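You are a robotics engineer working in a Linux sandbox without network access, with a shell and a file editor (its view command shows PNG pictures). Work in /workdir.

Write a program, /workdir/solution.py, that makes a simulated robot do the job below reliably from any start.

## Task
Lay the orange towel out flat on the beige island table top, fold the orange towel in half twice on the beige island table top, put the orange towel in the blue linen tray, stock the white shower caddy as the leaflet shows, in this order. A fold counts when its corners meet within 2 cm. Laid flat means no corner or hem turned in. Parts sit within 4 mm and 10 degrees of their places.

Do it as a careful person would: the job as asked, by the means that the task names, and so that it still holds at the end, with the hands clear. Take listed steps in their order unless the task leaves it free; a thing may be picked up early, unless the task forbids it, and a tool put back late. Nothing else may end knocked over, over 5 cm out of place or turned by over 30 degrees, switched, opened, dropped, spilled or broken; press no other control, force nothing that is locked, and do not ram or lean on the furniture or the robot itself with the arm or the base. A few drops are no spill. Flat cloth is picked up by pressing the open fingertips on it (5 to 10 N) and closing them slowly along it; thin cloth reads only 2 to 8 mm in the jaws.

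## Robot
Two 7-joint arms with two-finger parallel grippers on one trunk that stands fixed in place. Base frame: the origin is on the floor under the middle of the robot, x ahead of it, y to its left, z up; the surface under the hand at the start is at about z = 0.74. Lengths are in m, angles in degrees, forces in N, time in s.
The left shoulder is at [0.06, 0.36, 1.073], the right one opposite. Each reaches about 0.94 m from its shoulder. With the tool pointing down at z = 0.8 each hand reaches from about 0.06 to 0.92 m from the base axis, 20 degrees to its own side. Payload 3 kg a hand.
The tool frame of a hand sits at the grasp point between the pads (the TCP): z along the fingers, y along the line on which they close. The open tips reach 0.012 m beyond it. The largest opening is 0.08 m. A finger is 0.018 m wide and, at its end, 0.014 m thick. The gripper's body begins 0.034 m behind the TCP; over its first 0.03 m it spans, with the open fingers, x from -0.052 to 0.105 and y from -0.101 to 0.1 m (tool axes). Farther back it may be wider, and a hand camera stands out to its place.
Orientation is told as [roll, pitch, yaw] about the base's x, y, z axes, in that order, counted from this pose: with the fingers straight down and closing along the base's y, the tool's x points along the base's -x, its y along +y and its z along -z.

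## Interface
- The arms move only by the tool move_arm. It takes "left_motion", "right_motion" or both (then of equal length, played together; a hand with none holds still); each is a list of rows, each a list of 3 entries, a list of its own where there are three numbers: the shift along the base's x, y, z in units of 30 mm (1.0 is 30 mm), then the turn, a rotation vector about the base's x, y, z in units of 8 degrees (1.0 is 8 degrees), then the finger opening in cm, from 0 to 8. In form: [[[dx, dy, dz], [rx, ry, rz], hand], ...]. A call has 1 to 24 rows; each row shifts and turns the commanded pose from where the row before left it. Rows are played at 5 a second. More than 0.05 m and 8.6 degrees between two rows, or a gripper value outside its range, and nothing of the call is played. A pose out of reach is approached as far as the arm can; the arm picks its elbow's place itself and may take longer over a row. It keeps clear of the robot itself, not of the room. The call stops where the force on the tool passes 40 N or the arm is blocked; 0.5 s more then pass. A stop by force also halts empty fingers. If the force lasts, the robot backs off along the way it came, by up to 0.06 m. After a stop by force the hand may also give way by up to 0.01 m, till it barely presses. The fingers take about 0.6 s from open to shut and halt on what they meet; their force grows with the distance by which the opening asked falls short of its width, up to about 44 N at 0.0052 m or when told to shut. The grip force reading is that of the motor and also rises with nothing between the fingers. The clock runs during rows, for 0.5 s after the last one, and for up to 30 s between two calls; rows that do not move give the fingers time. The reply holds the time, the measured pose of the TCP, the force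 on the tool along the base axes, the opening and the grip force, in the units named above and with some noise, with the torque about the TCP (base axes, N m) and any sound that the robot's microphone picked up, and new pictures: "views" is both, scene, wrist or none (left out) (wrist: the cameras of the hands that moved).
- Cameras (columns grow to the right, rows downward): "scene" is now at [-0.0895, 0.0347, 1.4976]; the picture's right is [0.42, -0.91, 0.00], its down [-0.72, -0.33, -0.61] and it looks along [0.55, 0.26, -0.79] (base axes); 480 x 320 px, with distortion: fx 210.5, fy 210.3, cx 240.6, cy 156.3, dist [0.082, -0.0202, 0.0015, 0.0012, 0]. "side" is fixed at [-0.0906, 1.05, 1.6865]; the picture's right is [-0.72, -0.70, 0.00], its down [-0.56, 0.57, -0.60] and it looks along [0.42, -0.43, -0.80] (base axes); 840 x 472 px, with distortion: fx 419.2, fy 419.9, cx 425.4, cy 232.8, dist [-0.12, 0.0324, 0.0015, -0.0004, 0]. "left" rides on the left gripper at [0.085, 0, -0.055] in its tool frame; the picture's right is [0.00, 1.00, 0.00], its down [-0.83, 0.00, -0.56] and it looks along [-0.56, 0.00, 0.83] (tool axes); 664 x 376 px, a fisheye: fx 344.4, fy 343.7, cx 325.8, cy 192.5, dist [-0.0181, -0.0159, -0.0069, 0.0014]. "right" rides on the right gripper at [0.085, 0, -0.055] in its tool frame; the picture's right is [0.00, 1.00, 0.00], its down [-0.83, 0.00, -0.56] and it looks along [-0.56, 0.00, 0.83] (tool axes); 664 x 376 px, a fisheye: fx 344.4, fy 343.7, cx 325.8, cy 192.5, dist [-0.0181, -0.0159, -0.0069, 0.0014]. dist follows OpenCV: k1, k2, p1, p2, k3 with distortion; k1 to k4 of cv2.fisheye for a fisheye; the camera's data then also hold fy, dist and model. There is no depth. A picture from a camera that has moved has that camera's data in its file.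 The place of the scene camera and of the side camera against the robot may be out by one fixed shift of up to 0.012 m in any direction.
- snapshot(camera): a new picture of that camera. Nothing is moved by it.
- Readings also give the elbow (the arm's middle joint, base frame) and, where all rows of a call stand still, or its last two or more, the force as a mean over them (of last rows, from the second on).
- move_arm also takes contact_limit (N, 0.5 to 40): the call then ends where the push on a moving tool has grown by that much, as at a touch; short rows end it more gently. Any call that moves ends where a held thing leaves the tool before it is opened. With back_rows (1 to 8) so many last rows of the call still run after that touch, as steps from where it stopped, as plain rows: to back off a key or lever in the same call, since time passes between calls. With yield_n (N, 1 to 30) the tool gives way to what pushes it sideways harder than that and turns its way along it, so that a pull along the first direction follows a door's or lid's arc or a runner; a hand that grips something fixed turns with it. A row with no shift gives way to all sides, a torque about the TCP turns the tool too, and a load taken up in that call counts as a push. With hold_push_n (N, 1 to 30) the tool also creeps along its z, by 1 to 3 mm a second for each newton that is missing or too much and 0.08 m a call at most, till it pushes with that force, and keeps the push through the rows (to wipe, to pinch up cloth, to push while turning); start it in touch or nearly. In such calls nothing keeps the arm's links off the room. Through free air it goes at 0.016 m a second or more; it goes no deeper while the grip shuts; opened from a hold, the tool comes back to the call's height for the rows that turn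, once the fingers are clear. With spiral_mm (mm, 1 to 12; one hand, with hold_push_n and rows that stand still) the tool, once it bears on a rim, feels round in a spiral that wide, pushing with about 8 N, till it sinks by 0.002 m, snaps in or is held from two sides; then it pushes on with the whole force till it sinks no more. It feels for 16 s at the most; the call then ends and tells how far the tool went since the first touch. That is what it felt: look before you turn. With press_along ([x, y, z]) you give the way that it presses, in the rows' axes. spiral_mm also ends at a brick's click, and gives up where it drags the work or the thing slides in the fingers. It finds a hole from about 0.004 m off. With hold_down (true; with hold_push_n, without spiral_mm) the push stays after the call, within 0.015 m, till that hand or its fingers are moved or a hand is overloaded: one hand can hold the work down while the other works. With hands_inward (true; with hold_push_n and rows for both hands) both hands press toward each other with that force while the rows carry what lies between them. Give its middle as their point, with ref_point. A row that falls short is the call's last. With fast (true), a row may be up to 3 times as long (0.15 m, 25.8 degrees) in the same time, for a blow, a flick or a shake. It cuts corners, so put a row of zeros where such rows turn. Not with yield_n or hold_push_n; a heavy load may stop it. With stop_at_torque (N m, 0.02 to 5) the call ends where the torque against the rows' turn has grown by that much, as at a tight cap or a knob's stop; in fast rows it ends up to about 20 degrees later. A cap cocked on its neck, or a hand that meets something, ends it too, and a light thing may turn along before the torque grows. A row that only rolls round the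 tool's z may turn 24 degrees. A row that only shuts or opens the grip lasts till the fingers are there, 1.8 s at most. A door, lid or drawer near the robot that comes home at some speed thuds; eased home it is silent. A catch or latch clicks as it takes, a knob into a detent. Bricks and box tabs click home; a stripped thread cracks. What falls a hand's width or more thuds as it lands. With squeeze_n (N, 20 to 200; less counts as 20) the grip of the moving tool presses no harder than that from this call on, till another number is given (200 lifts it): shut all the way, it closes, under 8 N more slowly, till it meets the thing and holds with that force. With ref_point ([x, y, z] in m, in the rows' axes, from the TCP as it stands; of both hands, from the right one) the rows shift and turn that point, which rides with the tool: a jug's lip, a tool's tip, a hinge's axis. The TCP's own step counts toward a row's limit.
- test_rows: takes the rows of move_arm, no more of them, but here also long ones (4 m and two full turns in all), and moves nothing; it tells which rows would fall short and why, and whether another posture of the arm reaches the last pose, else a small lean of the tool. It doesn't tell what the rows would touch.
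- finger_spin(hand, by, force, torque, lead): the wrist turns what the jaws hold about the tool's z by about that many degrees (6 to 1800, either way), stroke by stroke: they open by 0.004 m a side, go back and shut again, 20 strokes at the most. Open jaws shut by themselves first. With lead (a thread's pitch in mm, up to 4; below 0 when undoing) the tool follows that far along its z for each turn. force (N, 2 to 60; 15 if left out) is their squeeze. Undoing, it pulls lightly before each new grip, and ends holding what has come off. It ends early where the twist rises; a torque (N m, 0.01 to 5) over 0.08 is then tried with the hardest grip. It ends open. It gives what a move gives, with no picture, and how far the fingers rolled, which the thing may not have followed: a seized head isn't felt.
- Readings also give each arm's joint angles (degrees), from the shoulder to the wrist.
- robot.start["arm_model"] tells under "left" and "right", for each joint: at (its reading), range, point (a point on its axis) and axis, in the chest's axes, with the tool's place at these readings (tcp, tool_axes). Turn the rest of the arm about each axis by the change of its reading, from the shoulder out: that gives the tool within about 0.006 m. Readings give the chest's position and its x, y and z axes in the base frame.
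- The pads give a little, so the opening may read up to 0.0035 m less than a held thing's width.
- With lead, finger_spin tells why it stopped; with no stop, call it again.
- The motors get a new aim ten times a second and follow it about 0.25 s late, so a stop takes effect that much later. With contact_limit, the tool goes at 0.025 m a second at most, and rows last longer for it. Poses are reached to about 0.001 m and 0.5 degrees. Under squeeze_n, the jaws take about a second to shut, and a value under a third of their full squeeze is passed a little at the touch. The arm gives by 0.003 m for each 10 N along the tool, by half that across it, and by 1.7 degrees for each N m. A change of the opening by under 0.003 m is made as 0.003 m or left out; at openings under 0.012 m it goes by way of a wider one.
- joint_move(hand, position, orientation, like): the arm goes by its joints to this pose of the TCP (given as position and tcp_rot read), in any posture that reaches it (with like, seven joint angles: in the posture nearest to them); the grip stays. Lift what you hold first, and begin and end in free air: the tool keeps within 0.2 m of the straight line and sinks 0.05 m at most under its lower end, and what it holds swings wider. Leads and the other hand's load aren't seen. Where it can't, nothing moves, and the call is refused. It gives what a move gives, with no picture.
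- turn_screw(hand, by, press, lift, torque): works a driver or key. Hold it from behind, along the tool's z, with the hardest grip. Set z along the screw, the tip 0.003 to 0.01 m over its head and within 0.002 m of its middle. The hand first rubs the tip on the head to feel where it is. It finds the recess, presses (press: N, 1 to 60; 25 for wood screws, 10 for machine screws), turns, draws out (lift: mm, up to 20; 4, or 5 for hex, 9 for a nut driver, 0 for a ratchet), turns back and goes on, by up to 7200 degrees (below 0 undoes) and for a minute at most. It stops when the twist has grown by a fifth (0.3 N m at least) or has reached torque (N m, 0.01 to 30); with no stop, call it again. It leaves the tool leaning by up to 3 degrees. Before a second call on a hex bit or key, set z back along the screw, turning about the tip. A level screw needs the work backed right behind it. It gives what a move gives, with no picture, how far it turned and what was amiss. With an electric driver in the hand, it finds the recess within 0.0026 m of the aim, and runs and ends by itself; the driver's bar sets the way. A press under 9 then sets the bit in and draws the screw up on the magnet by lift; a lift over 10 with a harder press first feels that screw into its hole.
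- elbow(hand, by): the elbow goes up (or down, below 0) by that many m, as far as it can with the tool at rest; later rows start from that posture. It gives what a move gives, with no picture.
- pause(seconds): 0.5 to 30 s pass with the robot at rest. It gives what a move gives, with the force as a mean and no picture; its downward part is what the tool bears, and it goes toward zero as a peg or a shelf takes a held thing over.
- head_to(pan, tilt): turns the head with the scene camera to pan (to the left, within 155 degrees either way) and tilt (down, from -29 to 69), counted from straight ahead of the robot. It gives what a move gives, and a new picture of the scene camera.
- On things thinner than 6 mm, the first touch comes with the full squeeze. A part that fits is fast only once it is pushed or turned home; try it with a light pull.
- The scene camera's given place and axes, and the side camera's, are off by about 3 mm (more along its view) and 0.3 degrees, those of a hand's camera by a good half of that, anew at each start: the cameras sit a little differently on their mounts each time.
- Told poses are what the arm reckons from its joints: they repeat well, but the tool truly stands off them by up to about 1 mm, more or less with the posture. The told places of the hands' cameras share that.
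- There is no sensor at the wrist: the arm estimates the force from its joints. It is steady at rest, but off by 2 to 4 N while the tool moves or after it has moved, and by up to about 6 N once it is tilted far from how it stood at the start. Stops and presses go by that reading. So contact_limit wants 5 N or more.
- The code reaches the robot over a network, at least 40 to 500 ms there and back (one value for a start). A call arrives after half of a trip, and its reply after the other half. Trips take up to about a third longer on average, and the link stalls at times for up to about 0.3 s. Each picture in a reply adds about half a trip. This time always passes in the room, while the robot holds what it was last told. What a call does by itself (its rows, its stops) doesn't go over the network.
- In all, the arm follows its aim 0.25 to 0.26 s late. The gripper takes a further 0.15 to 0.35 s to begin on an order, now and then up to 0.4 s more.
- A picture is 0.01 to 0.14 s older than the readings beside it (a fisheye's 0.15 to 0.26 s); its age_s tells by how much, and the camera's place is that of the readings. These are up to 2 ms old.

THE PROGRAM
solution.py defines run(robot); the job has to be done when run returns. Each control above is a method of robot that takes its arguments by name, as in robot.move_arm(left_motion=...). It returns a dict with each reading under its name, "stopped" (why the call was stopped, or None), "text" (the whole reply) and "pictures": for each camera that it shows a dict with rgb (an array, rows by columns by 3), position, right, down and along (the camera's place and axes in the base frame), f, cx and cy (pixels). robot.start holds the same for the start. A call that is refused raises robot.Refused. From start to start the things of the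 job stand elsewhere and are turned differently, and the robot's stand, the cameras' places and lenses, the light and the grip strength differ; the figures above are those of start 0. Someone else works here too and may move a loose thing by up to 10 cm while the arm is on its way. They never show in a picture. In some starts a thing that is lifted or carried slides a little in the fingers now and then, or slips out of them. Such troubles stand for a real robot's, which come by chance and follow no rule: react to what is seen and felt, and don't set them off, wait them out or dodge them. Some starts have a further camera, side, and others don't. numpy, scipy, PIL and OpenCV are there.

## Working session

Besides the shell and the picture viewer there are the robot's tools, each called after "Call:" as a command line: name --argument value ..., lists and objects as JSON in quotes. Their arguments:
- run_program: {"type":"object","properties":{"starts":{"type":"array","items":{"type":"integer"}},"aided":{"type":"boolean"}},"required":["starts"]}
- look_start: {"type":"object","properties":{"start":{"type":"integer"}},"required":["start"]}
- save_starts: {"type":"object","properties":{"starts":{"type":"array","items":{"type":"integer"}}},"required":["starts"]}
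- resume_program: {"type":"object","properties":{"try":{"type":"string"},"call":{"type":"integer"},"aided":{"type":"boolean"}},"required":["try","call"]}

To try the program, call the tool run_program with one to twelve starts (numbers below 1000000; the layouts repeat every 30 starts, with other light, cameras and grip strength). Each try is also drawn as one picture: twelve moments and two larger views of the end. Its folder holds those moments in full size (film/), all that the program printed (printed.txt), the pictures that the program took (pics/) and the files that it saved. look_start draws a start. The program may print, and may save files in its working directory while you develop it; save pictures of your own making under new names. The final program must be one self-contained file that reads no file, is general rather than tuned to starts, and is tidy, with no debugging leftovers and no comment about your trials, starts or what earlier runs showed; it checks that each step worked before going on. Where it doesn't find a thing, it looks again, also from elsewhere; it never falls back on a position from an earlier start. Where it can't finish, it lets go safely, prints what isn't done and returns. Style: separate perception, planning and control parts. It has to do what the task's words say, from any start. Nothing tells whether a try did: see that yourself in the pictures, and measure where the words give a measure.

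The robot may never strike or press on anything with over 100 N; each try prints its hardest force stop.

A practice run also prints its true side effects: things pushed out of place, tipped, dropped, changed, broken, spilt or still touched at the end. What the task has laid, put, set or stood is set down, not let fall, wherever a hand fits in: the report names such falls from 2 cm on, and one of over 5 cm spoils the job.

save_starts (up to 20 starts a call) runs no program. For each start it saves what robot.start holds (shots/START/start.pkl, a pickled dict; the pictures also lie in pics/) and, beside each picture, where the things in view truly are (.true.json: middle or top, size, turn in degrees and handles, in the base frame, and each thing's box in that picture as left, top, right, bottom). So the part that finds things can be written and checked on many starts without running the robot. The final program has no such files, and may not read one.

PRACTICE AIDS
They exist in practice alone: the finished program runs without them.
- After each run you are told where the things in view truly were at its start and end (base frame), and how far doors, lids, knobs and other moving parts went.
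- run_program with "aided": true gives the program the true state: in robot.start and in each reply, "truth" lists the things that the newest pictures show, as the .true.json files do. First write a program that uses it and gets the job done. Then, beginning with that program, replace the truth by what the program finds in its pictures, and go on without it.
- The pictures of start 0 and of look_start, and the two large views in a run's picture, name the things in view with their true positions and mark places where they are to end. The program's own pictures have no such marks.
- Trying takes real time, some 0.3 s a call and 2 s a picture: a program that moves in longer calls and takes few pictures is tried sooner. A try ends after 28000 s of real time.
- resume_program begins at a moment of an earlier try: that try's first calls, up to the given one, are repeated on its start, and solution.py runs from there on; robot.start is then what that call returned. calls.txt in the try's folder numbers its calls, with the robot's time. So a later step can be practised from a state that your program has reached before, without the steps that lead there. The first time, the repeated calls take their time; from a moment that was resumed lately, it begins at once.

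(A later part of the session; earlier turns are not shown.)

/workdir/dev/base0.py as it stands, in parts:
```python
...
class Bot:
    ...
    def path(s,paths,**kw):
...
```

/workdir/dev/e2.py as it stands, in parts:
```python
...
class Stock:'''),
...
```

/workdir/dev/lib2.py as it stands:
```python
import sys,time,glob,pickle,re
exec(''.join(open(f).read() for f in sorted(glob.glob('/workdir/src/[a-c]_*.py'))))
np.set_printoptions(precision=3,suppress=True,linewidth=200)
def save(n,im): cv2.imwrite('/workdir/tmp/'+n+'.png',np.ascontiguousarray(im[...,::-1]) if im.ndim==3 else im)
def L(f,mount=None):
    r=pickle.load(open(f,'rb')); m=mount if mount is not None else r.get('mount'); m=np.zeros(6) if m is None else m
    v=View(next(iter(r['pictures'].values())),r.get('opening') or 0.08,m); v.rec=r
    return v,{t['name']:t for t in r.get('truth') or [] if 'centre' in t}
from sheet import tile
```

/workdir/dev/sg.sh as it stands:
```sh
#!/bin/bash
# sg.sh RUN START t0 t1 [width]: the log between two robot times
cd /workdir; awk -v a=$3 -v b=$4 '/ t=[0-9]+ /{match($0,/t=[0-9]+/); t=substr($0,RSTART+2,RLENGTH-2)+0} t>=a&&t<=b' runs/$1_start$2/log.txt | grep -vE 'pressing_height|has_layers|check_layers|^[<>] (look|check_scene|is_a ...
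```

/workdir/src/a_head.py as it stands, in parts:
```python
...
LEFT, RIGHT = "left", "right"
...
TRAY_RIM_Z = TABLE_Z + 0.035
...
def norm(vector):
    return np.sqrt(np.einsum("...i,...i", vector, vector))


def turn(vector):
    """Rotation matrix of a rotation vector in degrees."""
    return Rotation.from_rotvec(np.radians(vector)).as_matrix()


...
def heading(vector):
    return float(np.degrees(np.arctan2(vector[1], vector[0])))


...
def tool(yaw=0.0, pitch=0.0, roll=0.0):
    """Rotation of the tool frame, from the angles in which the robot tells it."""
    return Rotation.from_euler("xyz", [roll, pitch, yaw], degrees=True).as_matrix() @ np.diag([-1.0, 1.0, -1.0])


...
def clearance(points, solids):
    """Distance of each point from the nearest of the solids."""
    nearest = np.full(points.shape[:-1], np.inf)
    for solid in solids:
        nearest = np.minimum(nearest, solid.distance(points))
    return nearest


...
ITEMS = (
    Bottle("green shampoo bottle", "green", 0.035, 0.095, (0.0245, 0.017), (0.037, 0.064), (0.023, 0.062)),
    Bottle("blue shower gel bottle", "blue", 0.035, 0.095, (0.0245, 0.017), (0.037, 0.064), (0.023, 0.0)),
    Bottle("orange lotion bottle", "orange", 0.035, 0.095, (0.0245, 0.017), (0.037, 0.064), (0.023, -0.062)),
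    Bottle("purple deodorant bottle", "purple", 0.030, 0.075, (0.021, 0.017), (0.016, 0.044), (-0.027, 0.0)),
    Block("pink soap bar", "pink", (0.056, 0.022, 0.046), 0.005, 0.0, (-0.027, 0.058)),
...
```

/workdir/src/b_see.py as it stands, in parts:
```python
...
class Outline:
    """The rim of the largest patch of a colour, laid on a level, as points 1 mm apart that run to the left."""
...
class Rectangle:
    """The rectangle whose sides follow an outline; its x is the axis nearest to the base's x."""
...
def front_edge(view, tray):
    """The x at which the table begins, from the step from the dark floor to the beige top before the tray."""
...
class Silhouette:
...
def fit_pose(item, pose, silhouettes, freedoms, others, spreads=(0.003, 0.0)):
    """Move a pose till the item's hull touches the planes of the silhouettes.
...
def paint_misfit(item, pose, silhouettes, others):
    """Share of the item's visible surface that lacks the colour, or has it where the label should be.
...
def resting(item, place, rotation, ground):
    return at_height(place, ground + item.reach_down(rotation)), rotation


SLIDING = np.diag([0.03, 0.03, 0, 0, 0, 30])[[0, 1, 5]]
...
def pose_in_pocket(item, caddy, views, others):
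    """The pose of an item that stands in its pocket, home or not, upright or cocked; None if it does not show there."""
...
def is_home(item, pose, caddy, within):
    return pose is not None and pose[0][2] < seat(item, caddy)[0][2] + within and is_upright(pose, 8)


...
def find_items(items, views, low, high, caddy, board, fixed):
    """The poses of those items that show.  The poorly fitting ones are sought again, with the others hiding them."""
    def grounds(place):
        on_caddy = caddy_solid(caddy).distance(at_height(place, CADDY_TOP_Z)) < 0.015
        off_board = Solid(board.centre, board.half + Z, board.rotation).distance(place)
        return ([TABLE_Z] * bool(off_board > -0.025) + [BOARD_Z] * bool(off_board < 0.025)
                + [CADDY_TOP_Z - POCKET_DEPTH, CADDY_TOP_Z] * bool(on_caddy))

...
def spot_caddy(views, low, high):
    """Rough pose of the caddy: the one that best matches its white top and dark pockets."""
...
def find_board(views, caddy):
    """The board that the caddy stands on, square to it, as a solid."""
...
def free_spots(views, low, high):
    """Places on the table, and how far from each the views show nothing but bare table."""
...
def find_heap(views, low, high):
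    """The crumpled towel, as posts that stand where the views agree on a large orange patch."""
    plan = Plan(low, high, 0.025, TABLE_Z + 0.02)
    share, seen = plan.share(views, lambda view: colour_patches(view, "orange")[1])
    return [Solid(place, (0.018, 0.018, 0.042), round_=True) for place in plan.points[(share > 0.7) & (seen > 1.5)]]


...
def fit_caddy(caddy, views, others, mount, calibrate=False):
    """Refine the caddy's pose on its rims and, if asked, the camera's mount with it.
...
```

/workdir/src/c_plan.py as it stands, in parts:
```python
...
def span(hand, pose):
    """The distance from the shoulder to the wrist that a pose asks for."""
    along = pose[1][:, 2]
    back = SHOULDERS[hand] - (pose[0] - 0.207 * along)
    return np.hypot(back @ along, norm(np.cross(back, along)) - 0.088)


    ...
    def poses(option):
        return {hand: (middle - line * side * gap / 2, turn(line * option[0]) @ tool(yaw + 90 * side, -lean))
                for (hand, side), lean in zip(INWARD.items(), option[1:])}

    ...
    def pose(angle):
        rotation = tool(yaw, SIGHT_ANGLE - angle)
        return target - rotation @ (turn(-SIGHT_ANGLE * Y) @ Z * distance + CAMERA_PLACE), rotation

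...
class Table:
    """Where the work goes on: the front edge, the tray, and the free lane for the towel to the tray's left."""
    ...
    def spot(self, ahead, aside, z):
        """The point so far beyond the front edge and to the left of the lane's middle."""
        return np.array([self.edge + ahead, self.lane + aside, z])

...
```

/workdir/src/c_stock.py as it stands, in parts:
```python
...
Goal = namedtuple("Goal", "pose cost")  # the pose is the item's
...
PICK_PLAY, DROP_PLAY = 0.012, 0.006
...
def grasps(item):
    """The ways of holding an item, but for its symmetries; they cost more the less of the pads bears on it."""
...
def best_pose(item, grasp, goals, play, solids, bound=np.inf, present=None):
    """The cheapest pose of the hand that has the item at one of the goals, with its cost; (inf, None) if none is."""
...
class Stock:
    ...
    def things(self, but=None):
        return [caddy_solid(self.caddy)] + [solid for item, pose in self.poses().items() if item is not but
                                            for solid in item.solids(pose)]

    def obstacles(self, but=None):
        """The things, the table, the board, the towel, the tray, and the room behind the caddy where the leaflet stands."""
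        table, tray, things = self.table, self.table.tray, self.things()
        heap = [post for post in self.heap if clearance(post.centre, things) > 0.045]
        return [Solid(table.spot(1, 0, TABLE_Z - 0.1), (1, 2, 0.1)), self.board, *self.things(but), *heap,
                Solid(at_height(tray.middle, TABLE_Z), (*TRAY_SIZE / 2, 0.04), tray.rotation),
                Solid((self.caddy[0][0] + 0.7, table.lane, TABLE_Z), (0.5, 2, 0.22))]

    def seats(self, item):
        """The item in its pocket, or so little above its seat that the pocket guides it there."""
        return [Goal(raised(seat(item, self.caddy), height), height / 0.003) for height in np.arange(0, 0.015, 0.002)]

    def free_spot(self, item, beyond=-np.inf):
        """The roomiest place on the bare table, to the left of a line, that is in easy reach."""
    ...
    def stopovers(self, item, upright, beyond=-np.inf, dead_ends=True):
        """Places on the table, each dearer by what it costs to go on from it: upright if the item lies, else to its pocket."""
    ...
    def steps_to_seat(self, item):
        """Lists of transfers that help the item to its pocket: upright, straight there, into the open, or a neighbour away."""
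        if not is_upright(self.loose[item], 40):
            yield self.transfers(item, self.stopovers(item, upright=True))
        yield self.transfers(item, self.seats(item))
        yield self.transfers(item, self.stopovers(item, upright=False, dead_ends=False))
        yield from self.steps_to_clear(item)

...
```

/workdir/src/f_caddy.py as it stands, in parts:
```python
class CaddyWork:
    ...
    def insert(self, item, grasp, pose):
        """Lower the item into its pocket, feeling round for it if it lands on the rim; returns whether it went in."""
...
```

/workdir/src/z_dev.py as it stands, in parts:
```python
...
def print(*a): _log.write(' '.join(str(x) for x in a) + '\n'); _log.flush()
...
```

```bash
cd /workdir; sed -n 330,620p src/b_see.py
```

```text
    return pose[1][2, 2] > np.cos(np.radians(within))


def levelled(item, rotation):
    """The nearest rotation in which the item rests on level ground."""
    up = rotation[2]
    if item.round:
        level = Z if up[2] > 0.7 else unit(up * (1, 1, 0))
    else:
        level = np.sign(up) * (np.abs(up) == np.abs(up).max())
    axis = np.cross(rotation @ level, Z)
    return turn(unit(axis) * np.degrees(np.arcsin(norm(axis)))) @ rotation


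def resting(item, place, rotation, ground):
    return at_height(place, ground + item.reach_down(rotation)), rotation


SLIDING = np.diag([0.03, 0.03, 0, 0, 0, 30])[[0, 1, 5]]
LEANING = np.diag([0.03, 0.03, 0.002, 10, 10, 30])
SINKING = np.diag([0.001, 0.001, 0.02, 1.5, 1.5, 1.0])
COCKING = np.diag([0.01, 0.001, 0.02, 2.0, 20.0, 1.0])
SLIPPING = np.diag([0.006, 0.0005, 0.006, 0.2, 10.0, 0.2])


def along_axes(freedoms, rotation):
    """Freedoms that are told along the axes of a frame, in the base's axes."""
    return np.hstack([freedoms[:, :3] @ rotation.T, freedoms[:, 3:] @ rotation.T])


def settle(item, pose, silhouettes, others, grounds):
    """The best fit with the item level on one of the grounds, or leaning on the board's edge."""
    rotation = levelled(item, pose[1])
    level, misfit = min((fit_pose(item, resting(item, pose[0], rotation, ground), silhouettes, SLIDING, others)
                         for ground in grounds), key=lambda fit: fit[1])
    leaning = fit_pose(item, level, silhouettes, LEANING, others)[0]
    leaning, leaning_misfit = fit_pose(item, resting(item, *leaning, TABLE_Z), silhouettes, LEANING, others)
    tilt = norm(turn_between(levelled(item, leaning[1]), leaning[1]))
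    proof = 0.06 if not item.round and abs(rotation[2, 1]) < 0.5 else 0.2
    return (leaning, leaning_misfit) if 5 < tilt < 35 and leaning_misfit < misfit - proof else (level, misfit)


def silhouettes_at(item, pose, views, margin=0.02):
    return [Silhouette(view, item, carried(item.spots[::3], pose), margin) for view in views]


def support(silhouettes):
    return sum(len(silhouette.normals) > 0 for silhouette in silhouettes)


def refine_item(item, pose, views, others):
    """The item's pose if the views, and the last one in particular, show it near the given one; else None."""
    silhouettes = silhouettes_at(item, pose, views)
    if pose[0][2] - item.reach_down(pose[1]) > BOARD_Z + 0.003:
        found, misfit = fit_pose(item, pose, silhouettes, LEANING * (1, 1, 3, 0.3, 0.3, 0.1), others)
    else:
        found, misfit = settle(item, pose, silhouettes, others, (TABLE_Z, BOARD_Z))
    sound = misfit < 0.45 and max(paint_misfit(item, found, some, others) for some in (silhouettes, silhouettes[-1:])) < 0.3
    return found if sound and norm(found[0] - pose[0]) < 0.02 else None


def has_left(item, pose, view, others):
    """Whether the view has the item's place in plain sight, and the item is not there."""
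    spots = carried(item.spots[item.spot_tinted], pose)
    return view.shows(spots, others).mean() > 0.8 and view.sample(view.mask(item.colour), spots).mean() < 0.15


def held_pose(item, pose, grip, view):
    """The pose of the item between the fingers: the given one, unless the view shows a slip; None if it shows neither."""
    silhouettes = silhouettes_at(item, pose, [view], 0.025)
    found, misfit = fit_pose(item, pose, silhouettes, along_axes(SLIPPING, grip[1]), [], (0.006, 0.002, 0.0))
    if misfit < 0.35:
        return found if norm(carried(item.skin, found) - carried(item.skin, pose)).max() > 0.009 else pose
    return pose if paint_misfit(item, pose, silhouettes, []) < 0.3 else None


def pose_in_pocket(item, caddy, views, others):
    """The pose of an item that stands in its pocket, home or not, upright or cocked; None if it does not show there."""
    home = seat(item, caddy)
    silhouettes = silhouettes_at(item, raised(home, 0.01), views)
    tries = [(raised(home, height), SINKING, 0.0) for height in (0.0, 0.015)]
    tries += [((home[0] + Z * 0.015, home[1] @ turn(tilt * Y)), along_axes(COCKING, home[1]), 0.25)
              for tilt in (() if item.round else (-25, 25))]
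    fits = []
    for start, freedoms, doubt in tries:
        found, misfit = fit_pose(item, start, silhouettes, freedoms, others)
        if not doubt or found[0][2] - item.reach_down(found[1]) > CADDY_TOP_Z - POCKET_DEPTH - 0.002:
            fits.append((misfit + paint_misfit(item, found, silhouettes, others) + doubt, found))
    misfit, found = min(fits, key=lambda fit: fit[0])
    return found if misfit < 0.8 and norm((found[0] - home[0])[:2]) < 0.012 else None


def is_home(item, pose, caddy, within):
    return pose is not None and pose[0][2] < seat(item, caddy)[0][2] + within and is_upright(pose, 8)


def likely_places(item, views, low, high):
    """The places that lie close to a patch of the item's colour in the most views."""
    points = lattice(np.arange(low[0], high[0], 0.008), np.arange(low[1], high[1], 0.008),
                     np.arange(TABLE_Z + 0.012, BOARD_Z + item.height * 0.7, 0.01)).reshape(-1, 3)
    scores = np.zeros(len(points))
    for view in views:
        labels, large = colour_patches(view, item.colour)
        apart = view.sample(ndimage.distance_transform_edt(labels == 0), points) * norm(points - view.place) / view.focal[0]
        scores += view.sample(view.usable & (1 - large), points) * (np.exp(-(apart / 0.02) ** 2) - 0.25) * labels.any()
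    places = []
    while len(places) < 3 and scores.max() > 1.0:
        near = norm(points - points[scores.argmax()]) < 0.06
        places.append(points[near & (scores > 0.8 * scores.max())].mean(0))
        scores[near] = 0
    return places


def find_item(item, views, low, high, others, grounds):
    """Search the region for an item in any of the ways in which it can rest; returns the misfit and the pose."""
    best = 0.8, None
    for place in likely_places(item, views, low, high):
        silhouettes = [Silhouette(view, item, place[None], item.height * 0.9) for view in views]
        if support(silhouettes) < 2:
            continue
        fits = []
        for rest, ground in itertools.product(item.rests, grounds(place)):
            for yaw in range(0, 180 if not item.round else 360 if rest[2, 2] < 0.5 else 1, 45):
                start = resting(item, place, turn(yaw * Z) @ rest, ground)
                pose, misfit = fit_pose(item, start, silhouettes, SLIDING, others, (0.012, 0.003))
                fits.append((misfit + paint_misfit(item, pose, silhouettes, others), pose))
        for _, start in sorted(fits, key=lambda fit: fit[0])[:3]:
            silhouettes = silhouettes_at(item, start, views)
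            pose, misfit = settle(item, start, silhouettes, others, grounds(start[0]))
            misfit += paint_misfit(item, pose, silhouettes, others) + 1 / max(1, support(silhouettes)) ** 2
            if misfit < best[0] and (pose[0][:2] > low[:2]).all() and (pose[0][:2] < high[:2]).all():
                best = misfit, pose if item.round else top_side_up(item, pose, views)
        if best[0] < 0.35:
            break
    return best


def find_items(items, views, low, high, caddy, board, fixed):
    """The poses of those items that show.  The poorly fitting ones are sought again, with the others hiding them."""
    def grounds(place):
        on_caddy = caddy_solid(caddy).distance(at_height(place, CADDY_TOP_Z)) < 0.015
        off_board = Solid(board.centre, board.half + Z, board.rotation).distance(place)
        return ([TABLE_Z] * bool(off_board > -0.025) + [BOARD_Z] * bool(off_board < 0.025)
                + [CADDY_TOP_Z - POCKET_DEPTH, CADDY_TOP_Z] * bool(on_caddy))

    fits = {item: (np.inf, None) for item in items}
    for good_enough in (0.0, 0.35):
        for item in sorted(items, key=lambda each: fits[each][0]):
            if fits[item][0] > good_enough:
                others = [solid for other, (misfit, pose) in fits.items() if other is not item and misfit < 0.6
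                          for solid in other.solids(pose)]
                fits[item] = find_item(item, views, low, high, fixed + others, grounds)
    return {item: pose for item, (_, pose) in fits.items() if pose is not None}


def top_side_up(item, pose, views):
    """Of the two poses that give a block the same silhouettes, the one with its top at the right end."""
    flipped = pose[0] - pose[1][:, 2] * item.bristles, pose[1] @ turn(180 * Y)
    if abs(pose[1][2, 2]) > 0.7:
        return pose if pose[1][2, 2] > 0 else flipped
    return max(pose, flipped, key=lambda either: bristle_texture(item, either, views) if item.bristles else 0)


# ---- The caddy ---------------------------------------------------------------------------------------

def caddy_rims():
    """Points on the edges of the caddy's top, in its frame, and at each the direction that leads off the top."""
    def box(middle, half, spacing, sense):
        return [(middle + out * side * (out @ half) + along * shift, out * side * sense)
                for out, along in ((X, Y), (Y, X)) for side in (-1, 1)
                for shift in np.linspace(-1, 1, int(2 * along @ half / spacing)) * (along @ half - 0.005)]

    rims = box(np.zeros(3), CADDY_SIZE / 2, 0.011, 1)
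    for item in ITEMS:
        middle, half = at_height(item.pocket, 0), at_height(item.size[1::-1] / 2 + POCKET_PLAY, 0)
        spokes = map(toward, range(0, 360, 15))
        rims += [(middle + spoke * half[0], -spoke) for spoke in spokes] if item.round else box(middle, half, 0.0055, -1)
    return np.swapaxes(rims, 0, 1)


RIM_POINTS, RIM_INWARD = caddy_rims()


def spot_caddy(views, low, high):
    """Rough pose of the caddy: the one that best matches its white top and dark pockets."""
    plan = Plan(low, high, 0.003, CADDY_TOP_Z)
    whiteness = plan.share(views, lambda view: np.clip(view.light - 2 * view.strength, 0, 1.3) * view.usable)[0]
    cells = lattice(*[np.arange(-38, 39) * plan.step] * 2, [0.0])[:, :, 0]
    holes = [Solid(at_height(item.pocket, 0), (*(item.size[1::-1] / 2 + POCKET_PLAY), 1), round_=item.round)
             for item in ITEMS]
    matches = []
    for yaw in range(-90, 91, 5):
        local = cells @ turn(yaw * Z)
        outside = Solid((0, 0, 0), (*CADDY_SIZE[:2] / 2, 1)).distance(local)
        white = (outside < 0) & (clearance(local, holes) > 0)
        template = np.where(outside < 0.006, white - white[outside < 0.006].mean(), 0).astype(np.float32)
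        scores = cv2.matchTemplate(whiteness.astype(np.float32), template, cv2.TM_CCORR) / (template ** 2).sum()
        _, score, _, cell = cv2.minMaxLoc(scores)
        matches.append((score, (at_height(plan.place(np.array(cell) + 38), CADDY_TOP_Z), turn(yaw * Z))))
    return max(matches, key=lambda match: match[0])[1]


def find_board(views, caddy):
    """The board that the caddy stands on, square to it, as a solid."""
    plan = Plan((-0.32, -0.32), (0.32, 0.32), 0.002, 0.0)
    plan.points = carried(plan.points, (at_height(caddy[0], BOARD_Z), caddy[1]))
    votes = plan.share(views, View.bare_board)[0] - plan.share(views, View.bare_table)[0]
    votes[caddy_solid(caddy).distance(plan.points) < 0.005] = 1
    template = np.ones(np.round(BOARD_SIZE[:2] / plan.step).astype(int), np.float32)
    _, score, _, cell = cv2.minMaxLoc(cv2.matchTemplate(votes.astype(np.float32), template, cv2.TM_CCORR))
    if score < 0.3 * template.size:
        raise Trouble("the board under the caddy does not show")
    middle = at_height(plan.place(cell) + (BOARD_SIZE[:2] - plan.step) / 2, BOARD_Z - BOARD_SIZE[2] / 2 - CADDY_TOP_Z)
    return Solid(middle, BOARD_SIZE / 2).placed(caddy)


def free_spots(views, low, high):
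    """Places on the table, and how far from each the views show nothing but bare table."""
    plan = Plan(low, high, 0.005, TABLE_Z)
    share, seen = plan.share(views, View.bare_table)
    bare = np.pad(ndimage.median_filter((share * seen > 0.9) & (share > 0.3), 3), 1)
    radii = ndimage.distance_transform_edt(bare)[1:-1, 1:-1] * plan.step
    return plan.points[::4, ::4].reshape(-1, 3), radii[::4, ::4].ravel()


def find_heap(views, low, high):
    """The crumpled towel, as posts that stand where the views agree on a large orange patch."""
    plan = Plan(low, high, 0.025, TABLE_Z + 0.02)
    share, seen = plan.share(views, lambda view: colour_patches(view, "orange")[1])
    return [Solid(place, (0.018, 0.018, 0.042), round_=True) for place in plan.points[(share > 0.7) & (seen > 1.5)]]


def rim_pixels(view, caddy, others, search):
    """Which rim points the view shows as a step from bright to dark, and the pixels of these steps."""
    points, inward = carried(RIM_POINTS, caddy), RIM_INWARD @ caddy[1].T
    step = 0.00025
    offsets = np.arange(-search - 0.001, search + 0.001, step)
    lines = points[:, None] + inward[:, None] * offsets[:, None]
    drops = -ndimage.gaussian_filter1d(view.sample(view.grey, lines), 0.0006 / step, axis=1, order=1, mode="nearest")
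    peak = drops[:, 4:-4].argmax(1) + 4
    before, top, after = (drops[np.arange(len(peak)), peak + shift] for shift in (-1, 0, 1))
    offset = offsets[peak] + step * np.clip(0.5 * (before - after) / np.minimum(before - 2 * top + after, -1e-6), -1, 1)
    found = points + inward * offset[:, None]
    good = (top > 2.0) & (top >= np.maximum(before, after)) & (view.sample(view.strength, found) < 0.3)
    for shift in (-0.002, 0.002):
        good &= view.shows(found + inward * shift, others)
    return np.nonzero(good)[0], view.project(found[good])


def rims_in_sight(view, caddy, others):
    return view.shows(carried(RIM_POINTS + RIM_INWARD * 0.002, caddy), others).sum()


def fit_caddy(caddy, views, others, mount, calibrate=False):
    """Refine the caddy's pose on its rims and, if asked, the camera's mount with it.

    Returns the pose and the mount, or None if the rims are not where they should be.
    """
    scale = np.array([0.02, 0.02, 10, 0.0003] + [0.0015] * 3 + [0.2] * 3)
    start, first_mount = caddy, mount

    def apply(amounts):
        change = np.pad(amounts, (0, 10 - len(amounts))) * scale
        for view in views:
            view.remount(first_mount + change[4:])
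        return (start[0] + at_height(change, 0), turn(change[2] * Z) @ start[1]), first_mount + change[4:], change[3]

    def gaps(amounts, rims):
        (middle, rotation), _, bloom = apply(amounts)
        return np.concatenate([(((view.on_level(pixels, middle[2]) - middle) @ rotation - RIM_POINTS[index])
                                * RIM_INWARD[index]).sum(1) - bloom for view, (index, pixels) in zip(views, rims)])

    def costs(amounts, rims, spread):
        return np.concatenate([np.arcsinh(gaps(amounts, rims) / spread), amounts])

    amounts = np.zeros(10 if calibrate else 4)
    for search, spread in ((0.007, 0.002), (0.003, 0.0007), (0.0015, 0.0004)):
        rims = [rim_pixels(view, caddy, others, search) for view in views]
        if sum(len(index) for index, _ in rims) < 20:
            break
        amounts = optimize.least_squares(costs, amounts, args=(rims, spread), diff_step=1e-4, max_nfev=15).x
        caddy, mount, _ = apply(amounts)
    else:
        expected = sum(rims_in_sight(view, caddy, others) for view in views)
        if (np.abs(gaps(amounts, rims)) < 0.0008).sum() > max(18, 0.45 * expected):
            return caddy, mount
    apply(amounts * 0)
    return None
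```

```bash
cd /workdir; cat > dev/lib3.py <<'E'
import sys; sys.path.insert(0,'/workdir/dev')
from lib2 import *
def ang(p): return f'{p[0].round(3).tolist()}{np.round(Rotation.from_matrix(p[1]@tool()).as_euler("xyz", degrees=True)).astype(int).tolist()}'
def stock_of(d, first, last):
    log=open(d+'/log.txt').read()
    f=sorted(glob.glob(d+'/snap_*_right_.pkl'))[-1] if glob.glob(d+'/snap_*_right_.pkl') else None
    o=Outline(L(f)[0],'blue',TRAY_RIM_Z); tray=Rectangle(o); table=Table(front_edge(o.view,tray),tray)
    fs=[f for f in sorted(glob.glob(d+'/snap_*left_c_*')) if first<=int(f.split('snap_')[1][:3])<=last]
    m=L(fs[-1])[0].rec['mount']; vs=[]; T={}
    for f in fs:
        v,t=L(f,m); vs.append(v); T.update(t)
    low, high = table.spot(-0.03, -0.15, 0), table.spot(0.5, 0.8, 0)
    caddy=spot_caddy(vs[:6],low,high); r=fit_caddy(caddy,vs,[],m); caddy=r[0] if r else caddy
    st=Stock(table,caddy,find_board(vs,caddy),find_heap(vs,low,high),free_spots(vs,low,high))
    for it in ITEMS:
        p=pose_in_pocket(it,caddy,vs,st.things())
        if is_home(it,p,caddy,0.004): st.seated.append(it)
        elif p is not None: st.loose[it]=p
    st.loose|=find_items([i for i in ITEMS if i not in st.poses()],vs,low,high,caddy,st.board,st.things())
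    return st,vs,T
def tr(t): return f'{t.item.colour} c={t.cost:.1f} g={(t.grasp.pose[0]*1e3).round(0)} pick={ang(t.pick)} drop={ang(t.drop)}'
E
cat > dev/t14.py <<'E'
from lib3 import *
st,vs,T=stock_of('/workdir/runs/072_start241',440,458)
it=ITEMS[4]; print({i.colour:p[0] for i,p in st.loose.items()}, st.free_spot(it))
for steps in st.steps_to_seat(it): print(len(steps), [tr(t) for t in steps[:2]])
print([(round(heading(g.pose[1][:,0])),round(g.cost,1)) for g in st.stopovers(it,False)])
around=st.obstacles(it)
for g in grasps(it):
    c,p=best_pose(it,g,st.seats(it),DROP_PLAY,around)
    if p is not None:
        c2,p2=best_pose(it,g,[Goal(st.loose[it],0)],DROP_PLAY,around); c3,p3=best_pose(it,g,[Goal(st.loose[it],0)],DROP_PLAY,around[:-1])
        print((g.pose[0]*1e3).round(0), round(g.cost,1), round(c,1), ang(p), round(c2,1), round(c3,1))
pl,r=st.spots; r=np.minimum(r,clearance(pl,[st.board,*st.things(it)]))
ok=r>0.045
print(np.column_stack([pl[ok][:,:2],r[ok],[span(LEFT,(p,tool())) for p in pl[ok]]])[::9].round(2).tolist())
E
cd dev; python t14.py
```

```text
{'pink': array([0.71 , 0.612, 0.763]), 'yellow': array([0.328, 0.706, 0.773])} [0.55  0.352 0.74 ]
0 []
0 []
[(167, np.float64(25.1)), (-163, np.float64(25.1)), (-133, np.float64(2.7)), (-103, np.float64(0.3)), (-73, np.float64(0.0)), (-43, np.float64(2.8)), (-13, np.float64(25.1)), (17, np.float64(25.1)), (47, np.float64(2.7)), (77, np.float64(0.3)), (107, np.float64(0.0)), (137, np.float64(2.8))]
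[-16.   0.  11.] 0.6 11.7 [0.535, 0.773, 0.802][0, -45, -90] inf inf
[16.  0. 11.] 0.6 11.9 [0.535, 0.773, 0.802][0, 45, 90] inf inf
[-16.   0.  17.] 0.8 9.7 [0.535, 0.773, 0.802][0, -45, -90] inf inf
[16.  0. 17.] 0.8 9.9 [0.535, 0.773, 0.802][0, 45, 90] inf inf
[-16.   0.  21.] 1.6 8.4 [0.535, 0.773, 0.802][0, -45, -90] inf inf
[16.  0. 21.] 1.6 8.5 [0.535, 0.773, 0.802][0, 45, 90] inf inf
[-24.   0.  11.] 1.8 10.0 [0.535, 0.781, 0.804][0, -45, -90] inf inf
[-24.   0.  11.] 1.8 9.1 [0.535, 0.781, 0.804][0, -30, -90] inf inf
[24.  0. 11.] 1.8 9.2 [0.535, 0.781, 0.804][0, 30, 90] inf inf
[24.  0. 11.] 1.8 10.2 [0.535, 0.781, 0.804][0, 45, 90] inf inf
[-24.   0.  17.] 2.3 7.1 [0.535, 0.781, 0.804][0, -30, -90] inf inf
[24.  0. 17.] 2.3 7.2 [0.535, 0.781, 0.804][0, 30, 90] inf inf
[-24.   0.  17.] 2.4 8.0 [0.535, 0.781, 0.804][0, -45, -90] inf inf
[24.  0. 17.] 2.4 8.2 [0.535, 0.781, 0.804][0, 45, 90] inf inf
[-16.   0.  24.] 2.8 7.7 [0.535, 0.773, 0.803][0, -45, -90] inf inf
[16.  0. 24.] 2.8 7.9 [0.535, 0.773, 0.803][0, 45, 90] inf inf
[-24.   0.  21.] 3.2 5.8 [0.535, 0.781, 0.804][0, -30, -90] inf inf
[24.  0. 21.] 3.2 5.9 [0.535, 0.781, 0.804][0, 30, 90] inf inf
[-24.   0.  21.] 3.6 6.7 [0.535, 0.781, 0.804][0, -45, -90] inf inf
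[24.  0. 21.] 3.6 6.8 [0.535, 0.781, 0.804][0, 45, 90] inf inf
[-16.   0.  26.] 4.6 7.7 [0.535, 0.773, 0.805][0, -45, -90] inf inf
[16.  0. 26.] 4.6 7.9 [0.535, 0.773, 0.805][0, 45, 90] inf inf
[-24.   0.  24.] 4.8 6.0 [0.535, 0.781, 0.805][0, -45, -90] inf inf
[-24.   0.  24.] 4.8 4.9 [0.535, 0.781, 0.805][0, -30, -90] inf inf
[24.  0. 24.] 4.8 5.0 [0.535, 0.781, 0.805][0, 30, 90] inf inf
[24.  0. 24.] 4.8 6.2 [0.535, 0.781, 0.805][0, 45, 90] inf inf
[-24.   0.  26.] 5.6 4.2 [0.535, 0.781, 0.805][0, -30, -90] inf inf
[24.  0. 26.] 5.6 4.4 [0.535, 0.781, 0.805][0, 30, 90] inf inf
[[0.33, 0.21, 0.06, 0.25], [0.33, 0.39, 0.06, 0.22], [0.33, 0.93, 0.05, 0.56], [0.35, 0.27, 0.08, 0.25], [0.35, 0.45, 0.08, 0.25], [0.35, 0.99, 0.08, 0.62], [0.37, 0.33, 0.1, 0.26], [0.37, 0.87, 0.06, 0.53], [0.39, 0.21, 0.06, 0.3], [0.39, 0.39, 0.11, 0.27], [0.39, 0.93, 0.11, 0.59], [0.41, 0.27, 0.12, 0.3], [0.41, 0.45, 0.1, 0.3], [0.41, 0.99, 0.1, 0.65], [0.43, 0.33, 0.16, 0.31], [0.43, 0.87, 0.06, 0.56], [0.45, 0.21, 0.06, 0.35], [0.45, 0.39, 0.16, 0.33], [0.45, 0.93, 0.12, 0.62], [0.47, 0.27, 0.12, 0.35], [0.47, 0.45, 0.1, 0.36], [0.47, 0.99, 0.1, 0.68], [0.49, 0.33, 0.18, 0.37], [0.49, 0.87, 0.06, 0.59], [0.51, 0.21, 0.06, 0.41], [0.51, 0.39, 0.16, 0.38], [0.51, 0.93, 0.08, 0.65], [0.53, 0.27, 0.12, 0.41], [0.53, 0.45, 0.1, 0.41], [0.53, 0.99, 0.08, 0.71], [0.55, 0.33, 0.18, 0.42], [0.55, 0.87, 0.05, 0.63], [0.57, 0.23, 0.08, 0.46], [0.57, 0.41, 0.14, 0.44], [0.59, 0.23, 0.08, 0.47], [0.59, 0.41, 0.14, 0.46], [0.61, 0.29, 0.14, 0.48], [0.61, 0.47, 0.08, 0.49], [0.63, 0.35, 0.15, 0.5], [0.65, 0.23, 0.08, 0.53], [0.65, 0.41, 0.13, 0.52], [0.67, 0.27, 0.11, 0.54], [0.67, 0.45, 0.11, 0.54], [0.69, 0.29, 0.09, 0.56], [0.69, 0.47, 0.09, 0.57], [0.71, 0.25, 0.07, 0.58], [0.71, 0.43, 0.07, 0.58], [0.73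, 0.21, 0.05, 0.61], [0.73, 0.39, 0.05, 0.6], [0.73, 0.69, 0.05, 0.67]]
```

```bash
cd /workdir; for s in 241 257 242; do echo == $s; grep -E "^> (set_down|do)|^=    |^Look" runs/072_start$s/log.txt | awk '/^> do/{exit} {print}' | sed -E 's/ real=.*//; s/ cpu=.*//' | cut -c1-150; done
```

```text
== 241
=    green P([0.4239, 0.555, 0.7975] z=[0.0, 0.0, 1.0] x=-8.6) vs true [ 0.9 -1.   0.5] t0 y-176.0
=    blue P([0.4781, 0.8815, 0.7575] z=[0.08, 1.0, 0.0] x=85.4) vs true [ 2.1  0.5 -0.5] t90 y-2.0
=    orange P([0.3948, 0.7542, 0.7975] z=[0.0, 0.0, 1.0] x=1.3) vs true [ 0.8 -0.8  0.5] t0 y113.0
=    purple P([0.3378, 0.5169, 0.755] z=[-0.02, -1.0, 0.0] x=-91.0) vs true [ 0.8 -0.1  0. ] t90 y0.0
=    pink P([0.4207, 0.615, 0.773] z=[0.0, 0.0, 1.0] x=166.4) vs true [ 0.7 -1.   0. ] t0 y-14.0
=    yellow P([0.3276, 0.7064, 0.773] z=[0.0, 0.0, 1.0] x=-179.0) vs true [ 0.6 -0.6  0. ] t0 y-178.0
> set_down T(green c=1.3 G([ 0.   0.  46.5] w=24) pick=[0.424, 0.5555, 0.844][0, 0, -20] drop=[0.3698, 0.9115, 0.834][0, 0, -24])
> set_down T(pink c=1.8 G([-8.  0. 21.] w=22) pick=[0.4129, 0.6174, 0.794][0, -15, -14] drop=[0.702, 0.6133, 0.784][0, -15, -14])
> set_down T(purple c=10.5 G([4.  0.  6.5] w=30) pick=[0.3379, 0.5101, 0.759][0, 15, 89] drop=[0.3442, 1.0148, 0.759][0, 15, -31])
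=    green P([0.3697, 0.9134, 0.7875] z=[0.0, 0.0, 1.0] x=0.7) vs true [0.7 0.4 0.5] t0 y-179.0
=    blue P([0.4779, 0.8812, 0.7575] z=[0.07, 1.0, 0.0] x=86.0) vs true [ 1.9  0.2 -0.5] t90 y-2.0
=    orange P([0.3949, 0.754, 0.7975] z=[0.0, 0.0, 1.0] x=1.8) vs true [ 0.9 -1.   0.5] t0 y113.0
=    purple P([0.3523, 1.0112, 0.755] z=[-0.82, 0.57, 0.0] x=145.3) vs true [ 2.3 -0.8  0. ] t90 y-121.0
=    pink P([0.7103, 0.6118, 0.763] z=[0.0, 0.0, 1.0] x=-13.0) vs true [ 1.3 -1.2  0. ] t0 y-13.0
=    yellow P([0.3278, 0.706, 0.773] z=[0.0, 0.0, 1.0] x=-178.3) vs true [ 0.8 -1.   0. ] t0 y-178.0
== 257
=    green P([0.4904, 0.6376, 0.7975] z=[0.0, 0.0, 1.0] x=-3.5) vs true [-0.6 -1.4  0.5] t0 y99.0
=    blue P([0.4808, 0.8811, 0.7575] z=[0.03, 1.0, 0.0] x=88.1) vs true [ 1.8 -0.9 -0.5] t90 y2.0
=    orange P([0.5073, 0.7245, 0.7975] z=[0.0, 0.0, 1.0] x=-2.2) vs true [-0.7 -1.5  0.5] t0 y114.0
=    purple P([0.4012, 0.5158, 0.755] z=[0.01, -1.0, 0.0] x=-89.2) vs true [-0.8 -0.2  0. ] t90 y-178.0
=    pink P([0.4195, 0.7846, 0.773] z=[0.0, 0.0, 1.0] x=170.3) vs true [-0.5 -1.4  0. ] t0 y-10.0
=    yellow P([0.3963, 0.6915, 0.773] z=[0.0, 0.0, 1.0] x=113.2) vs true [-0.7 -1.5  0. ] t0 y-67.0
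> set_down T(purple c=12.0 G([-4.   0.   6.5] w=30) pick=[0.4013, 0.5093, 0.759][0, 30, -88] drop=[0.377, 0.8717, 0.784][0, -60, -15])
Looking at the items anew: the purple deodorant bottle sits too badly in the fingers
=    green P([0.4902, 0.6374, 0.7975] z=[0.0, 0.0, 1.0] x=-0.8) vs true [-0.8 -1.6  0.5] t0 y99.0
=    blue P([0.4799, 0.8807, 0.7575] z=[0.01, 1.0, 0.0] x=89.7) vs true [ 0.9 -1.3 -0.5] t90 y2.0
=    orange P([0.5074, 0.7242, 0.7975] z=[0.0, 0.0, 1.0] x=-7.0) vs true [-0.6 -1.8  0.5] t0 y114.0
=    purple P([0.5134, 0.4933, 0.755] z=[0.87, -0.5, 0.0] x=-29.8) vs true [-2.6 -1.7  0. ] t90 y-118.0
=    pink P([0.4196, 0.7843, 0.773] z=[0.0, 0.0, 1.0] x=-9.7) vs true [-0.4 -1.7  0. ] t0 y-10.0
=    yellow P([0.3962, 0.6914, 0.773] z=[0.0, 0.0, 1.0] x=113.4) vs true [-0.8 -1.6  0. ] t0 y-67.0
> set_down T(orange c=1.1 G([ 0.   0.  46.5] w=24) pick=[0.5072, 0.7243, 0.844][0, 0, -10] drop=[0.3808, 0.8707, 0.834][0, 0, -7])
Looking at the items anew: the blue shower gel bottle is no longer where it was
=    green P([0.4903, 0.6379, 0.7975] z=[0.0, 0.0, 1.0] x=-1.5) vs true [-0.7 -1.1  0.5] t0 y99.0
=    blue P([0.4794, 0.8809, 0.7575] z=[-0.01, 1.0, 0.0] x=90.4) vs true [ 0.4 -1.1 -0.5] t90 y2.0
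=    orange P([0.4218, 0.2487, 0.7875] z=[0.0, 0.0, 1.0] x=1.2) vs true [-1.2 -2.3  0.5] t0 y54.0
=    purple P([0.5141, 0.4927, 0.755] z=[0.87, -0.49, 0.0] x=-29.5) vs true [-1.9 -2.3  0. ] t90 y-118.0
=    pink P([0.4193, 0.7848, 0.773] z=[0.0, 0.0, 1.0] x=-9.8) vs true [-0.7 -1.2  0. ] t0 y-10.0
=    yellow P([0.3961, 0.6913, 0.773] z=[0.0, 0.0, 1.0] x=113.0) vs true [-0.9 -1.7  0. ] t0 y-67.0
> set_down T(orange c=1.6 G([ 0.   0.  44.5] w=24) pick=[0.422, 0.2502, 0.832][0, 0, -58] drop=[0.3808, 0.8707, 0.832][0, 0, -45])
== 242
=    green P([0.5288, 0.4862, 0.7575] z=[-0.04, -1.0, 0.0] x=-92.2) vs true [1.8 1.2 0.5] t90 y-3.0
=    blue P([0.4572, 0.7695, 0.7975] z=[0.0, 0.0, 1.0] x=-2.2) vs true [1.2 0.5 0.5] t0 y116.0
=    orange P([0.5212, 0.7676, 0.7975] z=[0.0, 0.0, 1.0] x=-1.0) vs true [1.2 0.6 0.5] t0 y-173.0
=    purple P([0.4005, 0.6959, 0.7875] z=[0.0, 0.0, 1.0] x=-2.4) vs true [1.5 0.9 0.5] t0 y-163.0
=    pink P([0.3649, 0.7877, 0.7699] z=[0.83, 0.55, 0.03] x=-42.3) vs true [ 1.9  0.7 -0.1] t16 y-149.0
=    yellow P([0.4534, 0.6419, 0.773] z=[0.0, 0.0, 1.0] x=8.2) vs true [1.4 0.9 0. ] t0 y-172.0
> set_down T(green c=2.4 G([-4.   0.  20.5] w=35) pick=[0.5276, 0.4644, 0.7615][0, 0, -93] drop=[0.4806, 0.9381, 0.7615][0, 0, -32])
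=    green P([0.4652, 0.9496, 0.7575] z=[0.85, -0.52, 0.0] x=-31.3) vs true [2.2 1.6 0.5] t90 y59.0
=    blue P([0.4574, 0.7695, 0.7975] z=[0.0, 0.0, 1.0] x=-4.5) vs true [1.4 0.5 0.5] t0 y116.0
=    orange P([0.5214, 0.7678, 0.7975] z=[0.0, 0.0, 1.0] x=-1.8) vs true [1.4 0.8 0.5] t0 y-173.0
=    purple P([0.4006, 0.6959, 0.7875] z=[0.0, 0.0, 1.0] x=0.3) vs true [1.6 0.9 0.5] t0 y-163.0
=    pink P([0.3651, 0.7874, 0.7703] z=[0.86, 0.5, 0.04] x=-45.3) vs true [2.1 0.4 0.3] t16 y-149.0
=    yellow P([0.4535, 0.642, 0.773] z=[0.0, 0.0, 1.0] x=-172.3) vs true [1.5 1.  0. ] t0 y-172.0
```

```bash
cd /workdir; dev/sg.sh 072 242 548 566 170 | grep -vE "^  [0-9]+ t=" | tail -12; grep -E "^=    pink|refine_item pink|set_down T\(pink|held_pose pink|^> do|insert pink|< insert" runs/072_start242/log.txt | sed -E 's/ real=.*//; s/ cpu=.*//' | cut -c1-170 | tail -22
```

```text
  314 snap left c_look
  317 snap left c_look
= refine_item pink None
! approach: the pink soap bar is not where it was
! transfer: the pink soap bar is not where it was
Looking at the items anew: the pink soap bar is not where it was
> let_go 
< let_go False
> survey 
=    pink P([0.3649, 0.7877, 0.7699] z=[0.83, 0.55, 0.03] x=-42.3) vs true [ 1.9  0.7 -0.1] t16 y-149.0
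=    pink P([0.3651, 0.7874, 0.7703] z=[0.86, 0.5, 0.04] x=-45.3) vs true [2.1 0.4 0.3] t16 y-149.0
> do
> do
=    pink P([0.3651, 0.7876, 0.7701] z=[0.82, 0.58, 0.04] x=-29.9) vs true [2.1 0.6 0.1] t16 y-149.0
< insert True
< insert True
< insert True
< insert True
= refine_item pink None
=    pink P([0.3652, 0.7882, 0.7694] z=[0.84, 0.54, 0.04] x=-33.0) vs true [ 2.2  1.2 -0.6] t16 y-149.0
= refine_item pink None
=    pink P([0.3651, 0.7871, 0.7703] z=[0.86, 0.51, 0.03] x=-46.3) vs true [2.1 0.1 0.3] t16 y-149.0
= refine_item pink None
=    pink P([0.3638, 0.7872, 0.7706] z=[-0.28, 0.02, 0.96] x=31.6) vs true [0.8 0.2 0.6] t16 y-149.0
= refine_item pink P([0.3637, 0.7874, 0.7707] z=[-0.29, 0.0, 0.96] x=31.1) vs true [0.7 0.4 0.7] t16 y-149.0
> set_down T(pink c=11.7 G([24.  0. 21.] w=22) pick=[0.3776, 0.7995, 0.7967][-9, 15, 27] drop=[0.5851, 0.783, 0.804][0, 30, 90])
= held_pose pink SAME P([0.5851, 0.7588, 0.8268] z=[0.0, -0.0, 1.0] x=89.9) vs true [ 0.1  0.8 -0.2] t1 y-90.0 shift [0. 0. 0.] turn [0. 0. 0.]
> insert pink G([24.  0. 21.] w=22) P([0.5847, 0.7823, 0.804] z=[-0.0, -0.5, -0.87] x=-90.1)
< insert True
< insert True
```

```bash
cd /workdir; python dev/raw.py 2 600 072_242:314,317; cat dev/raw.py | head -20
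```

```text
import sys; sys.path.insert(0,'/workdir/dev')
from lib2 import *
# raw.py ncols W RUN_START:call ...
ims=[]; W=int(sys.argv[2])
for a in sys.argv[3:]:
    r,cs=a.split(':'); run,s=r.split('_')
    for c in cs.split(','):
        f=glob.glob(f'/workdir/runs/{run}_start{s}/snap_{int(c):03d}_*')[0]
        im=np.asarray(next(iter(pickle.load(open(f,'rb'))['pictures'].values()))['rgb']); im=np.ascontiguousarray(cv2.resize(im,(W,W*376//664),interpolation=cv2.INTER_AREA))
        cv2.putText(im,f'{s}:{c}',(4,16),0,0.5,(0,0,255),2); ims.append(im)
save('a',tile(ims,int(sys.argv[1])))
```

View /workdir/tmp/a.png

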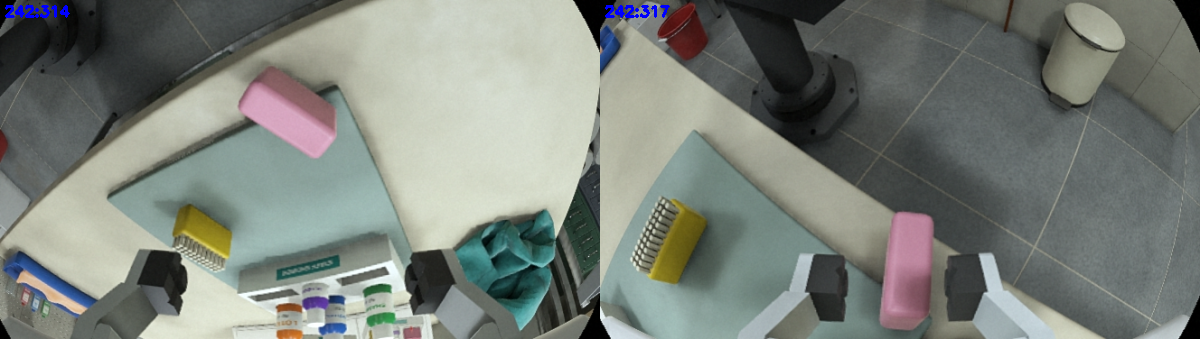

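```bash
cd /workdir; python - <<'E'
import sys; sys.path.insert(0,'/workdir/dev'); from ed import sub
sub('b_see.py', ('''        fits = []
        for rest, ground in itertools.product(item.rests, grounds(place)):
            for yaw in range(0, 180 if not item.round else 360 if rest[2, 2] < 0.5 else 1, 45):
                start = resting(item, place, turn(yaw * Z) @ rest, ground)
                pose, misfit = fit_pose(item, start, silhouettes, SLIDING, others, (0.012, 0.003))
                fits.append((misfit + paint_misfit(item, pose, silhouettes, others), pose))
        for _, start in sorted(fits, key=lambda fit: fit[0])[:3]:
''','''        starts = []
        for rest in item.rests:
            fits, yaws = [], range(0, 180 if not item.round else 360 if rest[2, 2] < 0.5 else 1, 45)
            for ground, yaw in itertools.product(grounds(place), yaws):
                start = resting(item, place, turn(yaw * Z) @ rest, ground)
                pose, misfit = fit_pose(item, start, silhouettes, SLIDING, others, (0.012, 0.003))
                fits.append((misfit + paint_misfit(item, pose, silhouettes, others), pose))
            starts += sorted(fits, key=lambda fit: fit[0])[:2]
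        for _, start in starts:
'''))
E
cat > dev/t15.py <<'E'
from lib3 import *
import multiprocessing as mp
def one(a):
    d,first,last=a
    try: t0=time.process_time(); st,vs,T=stock_of(d,first,last)
    except Exception as e: return f'{d[-12:]} {first} EXC {e}'
    out=[]
    for it,p in st.poses().items():
        t=T.get(it.name)
        if not t: continue
        e=norm(p[0]-t['centre'])*1e3; tl=np.degrees(np.arccos(abs(p[1][2,2]))); tt=min(t['tilt'],180-t['tilt'])
        if e>5 or abs(tl-tt)>8: out.append(f'{it.colour} e={e:.0f} tilt {tl:.0f}/{tt}')
    miss=[i.colour for i in ITEMS if i not in st.poses()]
    return f'{d[-12:]} {first} {out} miss={miss} cpu={time.process_time()-t0:.0f}' if out or miss else None
jobs=[]
for d in sorted(glob.glob('/workdir/runs/'+sys.argv[1])):
    fs=sorted(glob.glob(d+'/snap_*left_c_survey*')+glob.glob(d+'/snap_*left_c_locate*')); grp=[]
    for f in fs:
        n=int(f.split('snap_')[1][:3])
        if 'survey' in f and (not grp or grp[-1][2]): grp.append([n,n,False])
        grp[-1][1]=n; grp[-1][2]='locate' in f
    jobs+=[(d,a,b) for a,b,ok in grp if ok]
print(len(jobs))
with mp.Pool(4) as p:
    for r in p.imap(one,jobs):
        if r: print(r)
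E
nproc; cd dev; time OMP_NUM_THREADS=1 python t15.py '072*'
```

```text
2
40
072_start241 11 ['yellow e=5 tilt 6/0'] miss=[] cpu=17
072_start253 11 ['pink e=6 tilt 90/0'] miss=[] cpu=26/workdir/dev/t15.py:11: RuntimeWarning: invalid value encountered in arccos
  e=norm(p[0]-t['centre'])*1e3; tl=np.degrees(np.arccos(abs(p[1][2,2]))); tt=min(t['tilt'],180-t['tilt'])
/workdir/dev/t15.py:11: RuntimeWarning: invalid value encountered in arccos
  e=norm(p[0]-t['centre'])*1e3; tl=np.degrees(np.arccos(abs(p[1][2,2]))); tt=min(t['tilt'],180-t['tilt'])
/workdir/dev/t15.py:11: RuntimeWarning: invalid value encountered in arccos
  e=norm(p[0]-t['centre'])*1e3; tl=np.degrees(np.arccos(abs(p[1][2,2]))); tt=min(t['tilt'],180-t['tilt'])
/workdir/dev/t15.py:11: RuntimeWarning: invalid value encountered in arccos
  e=norm(p[0]-t['centre'])*1e3; tl=np.degrees(np.arccos(abs(p[1][2,2]))); tt=min(t['tilt'],180-t['tilt'])

real	3m2.162s
user	5m49.115s
sys	0m8.068s
```

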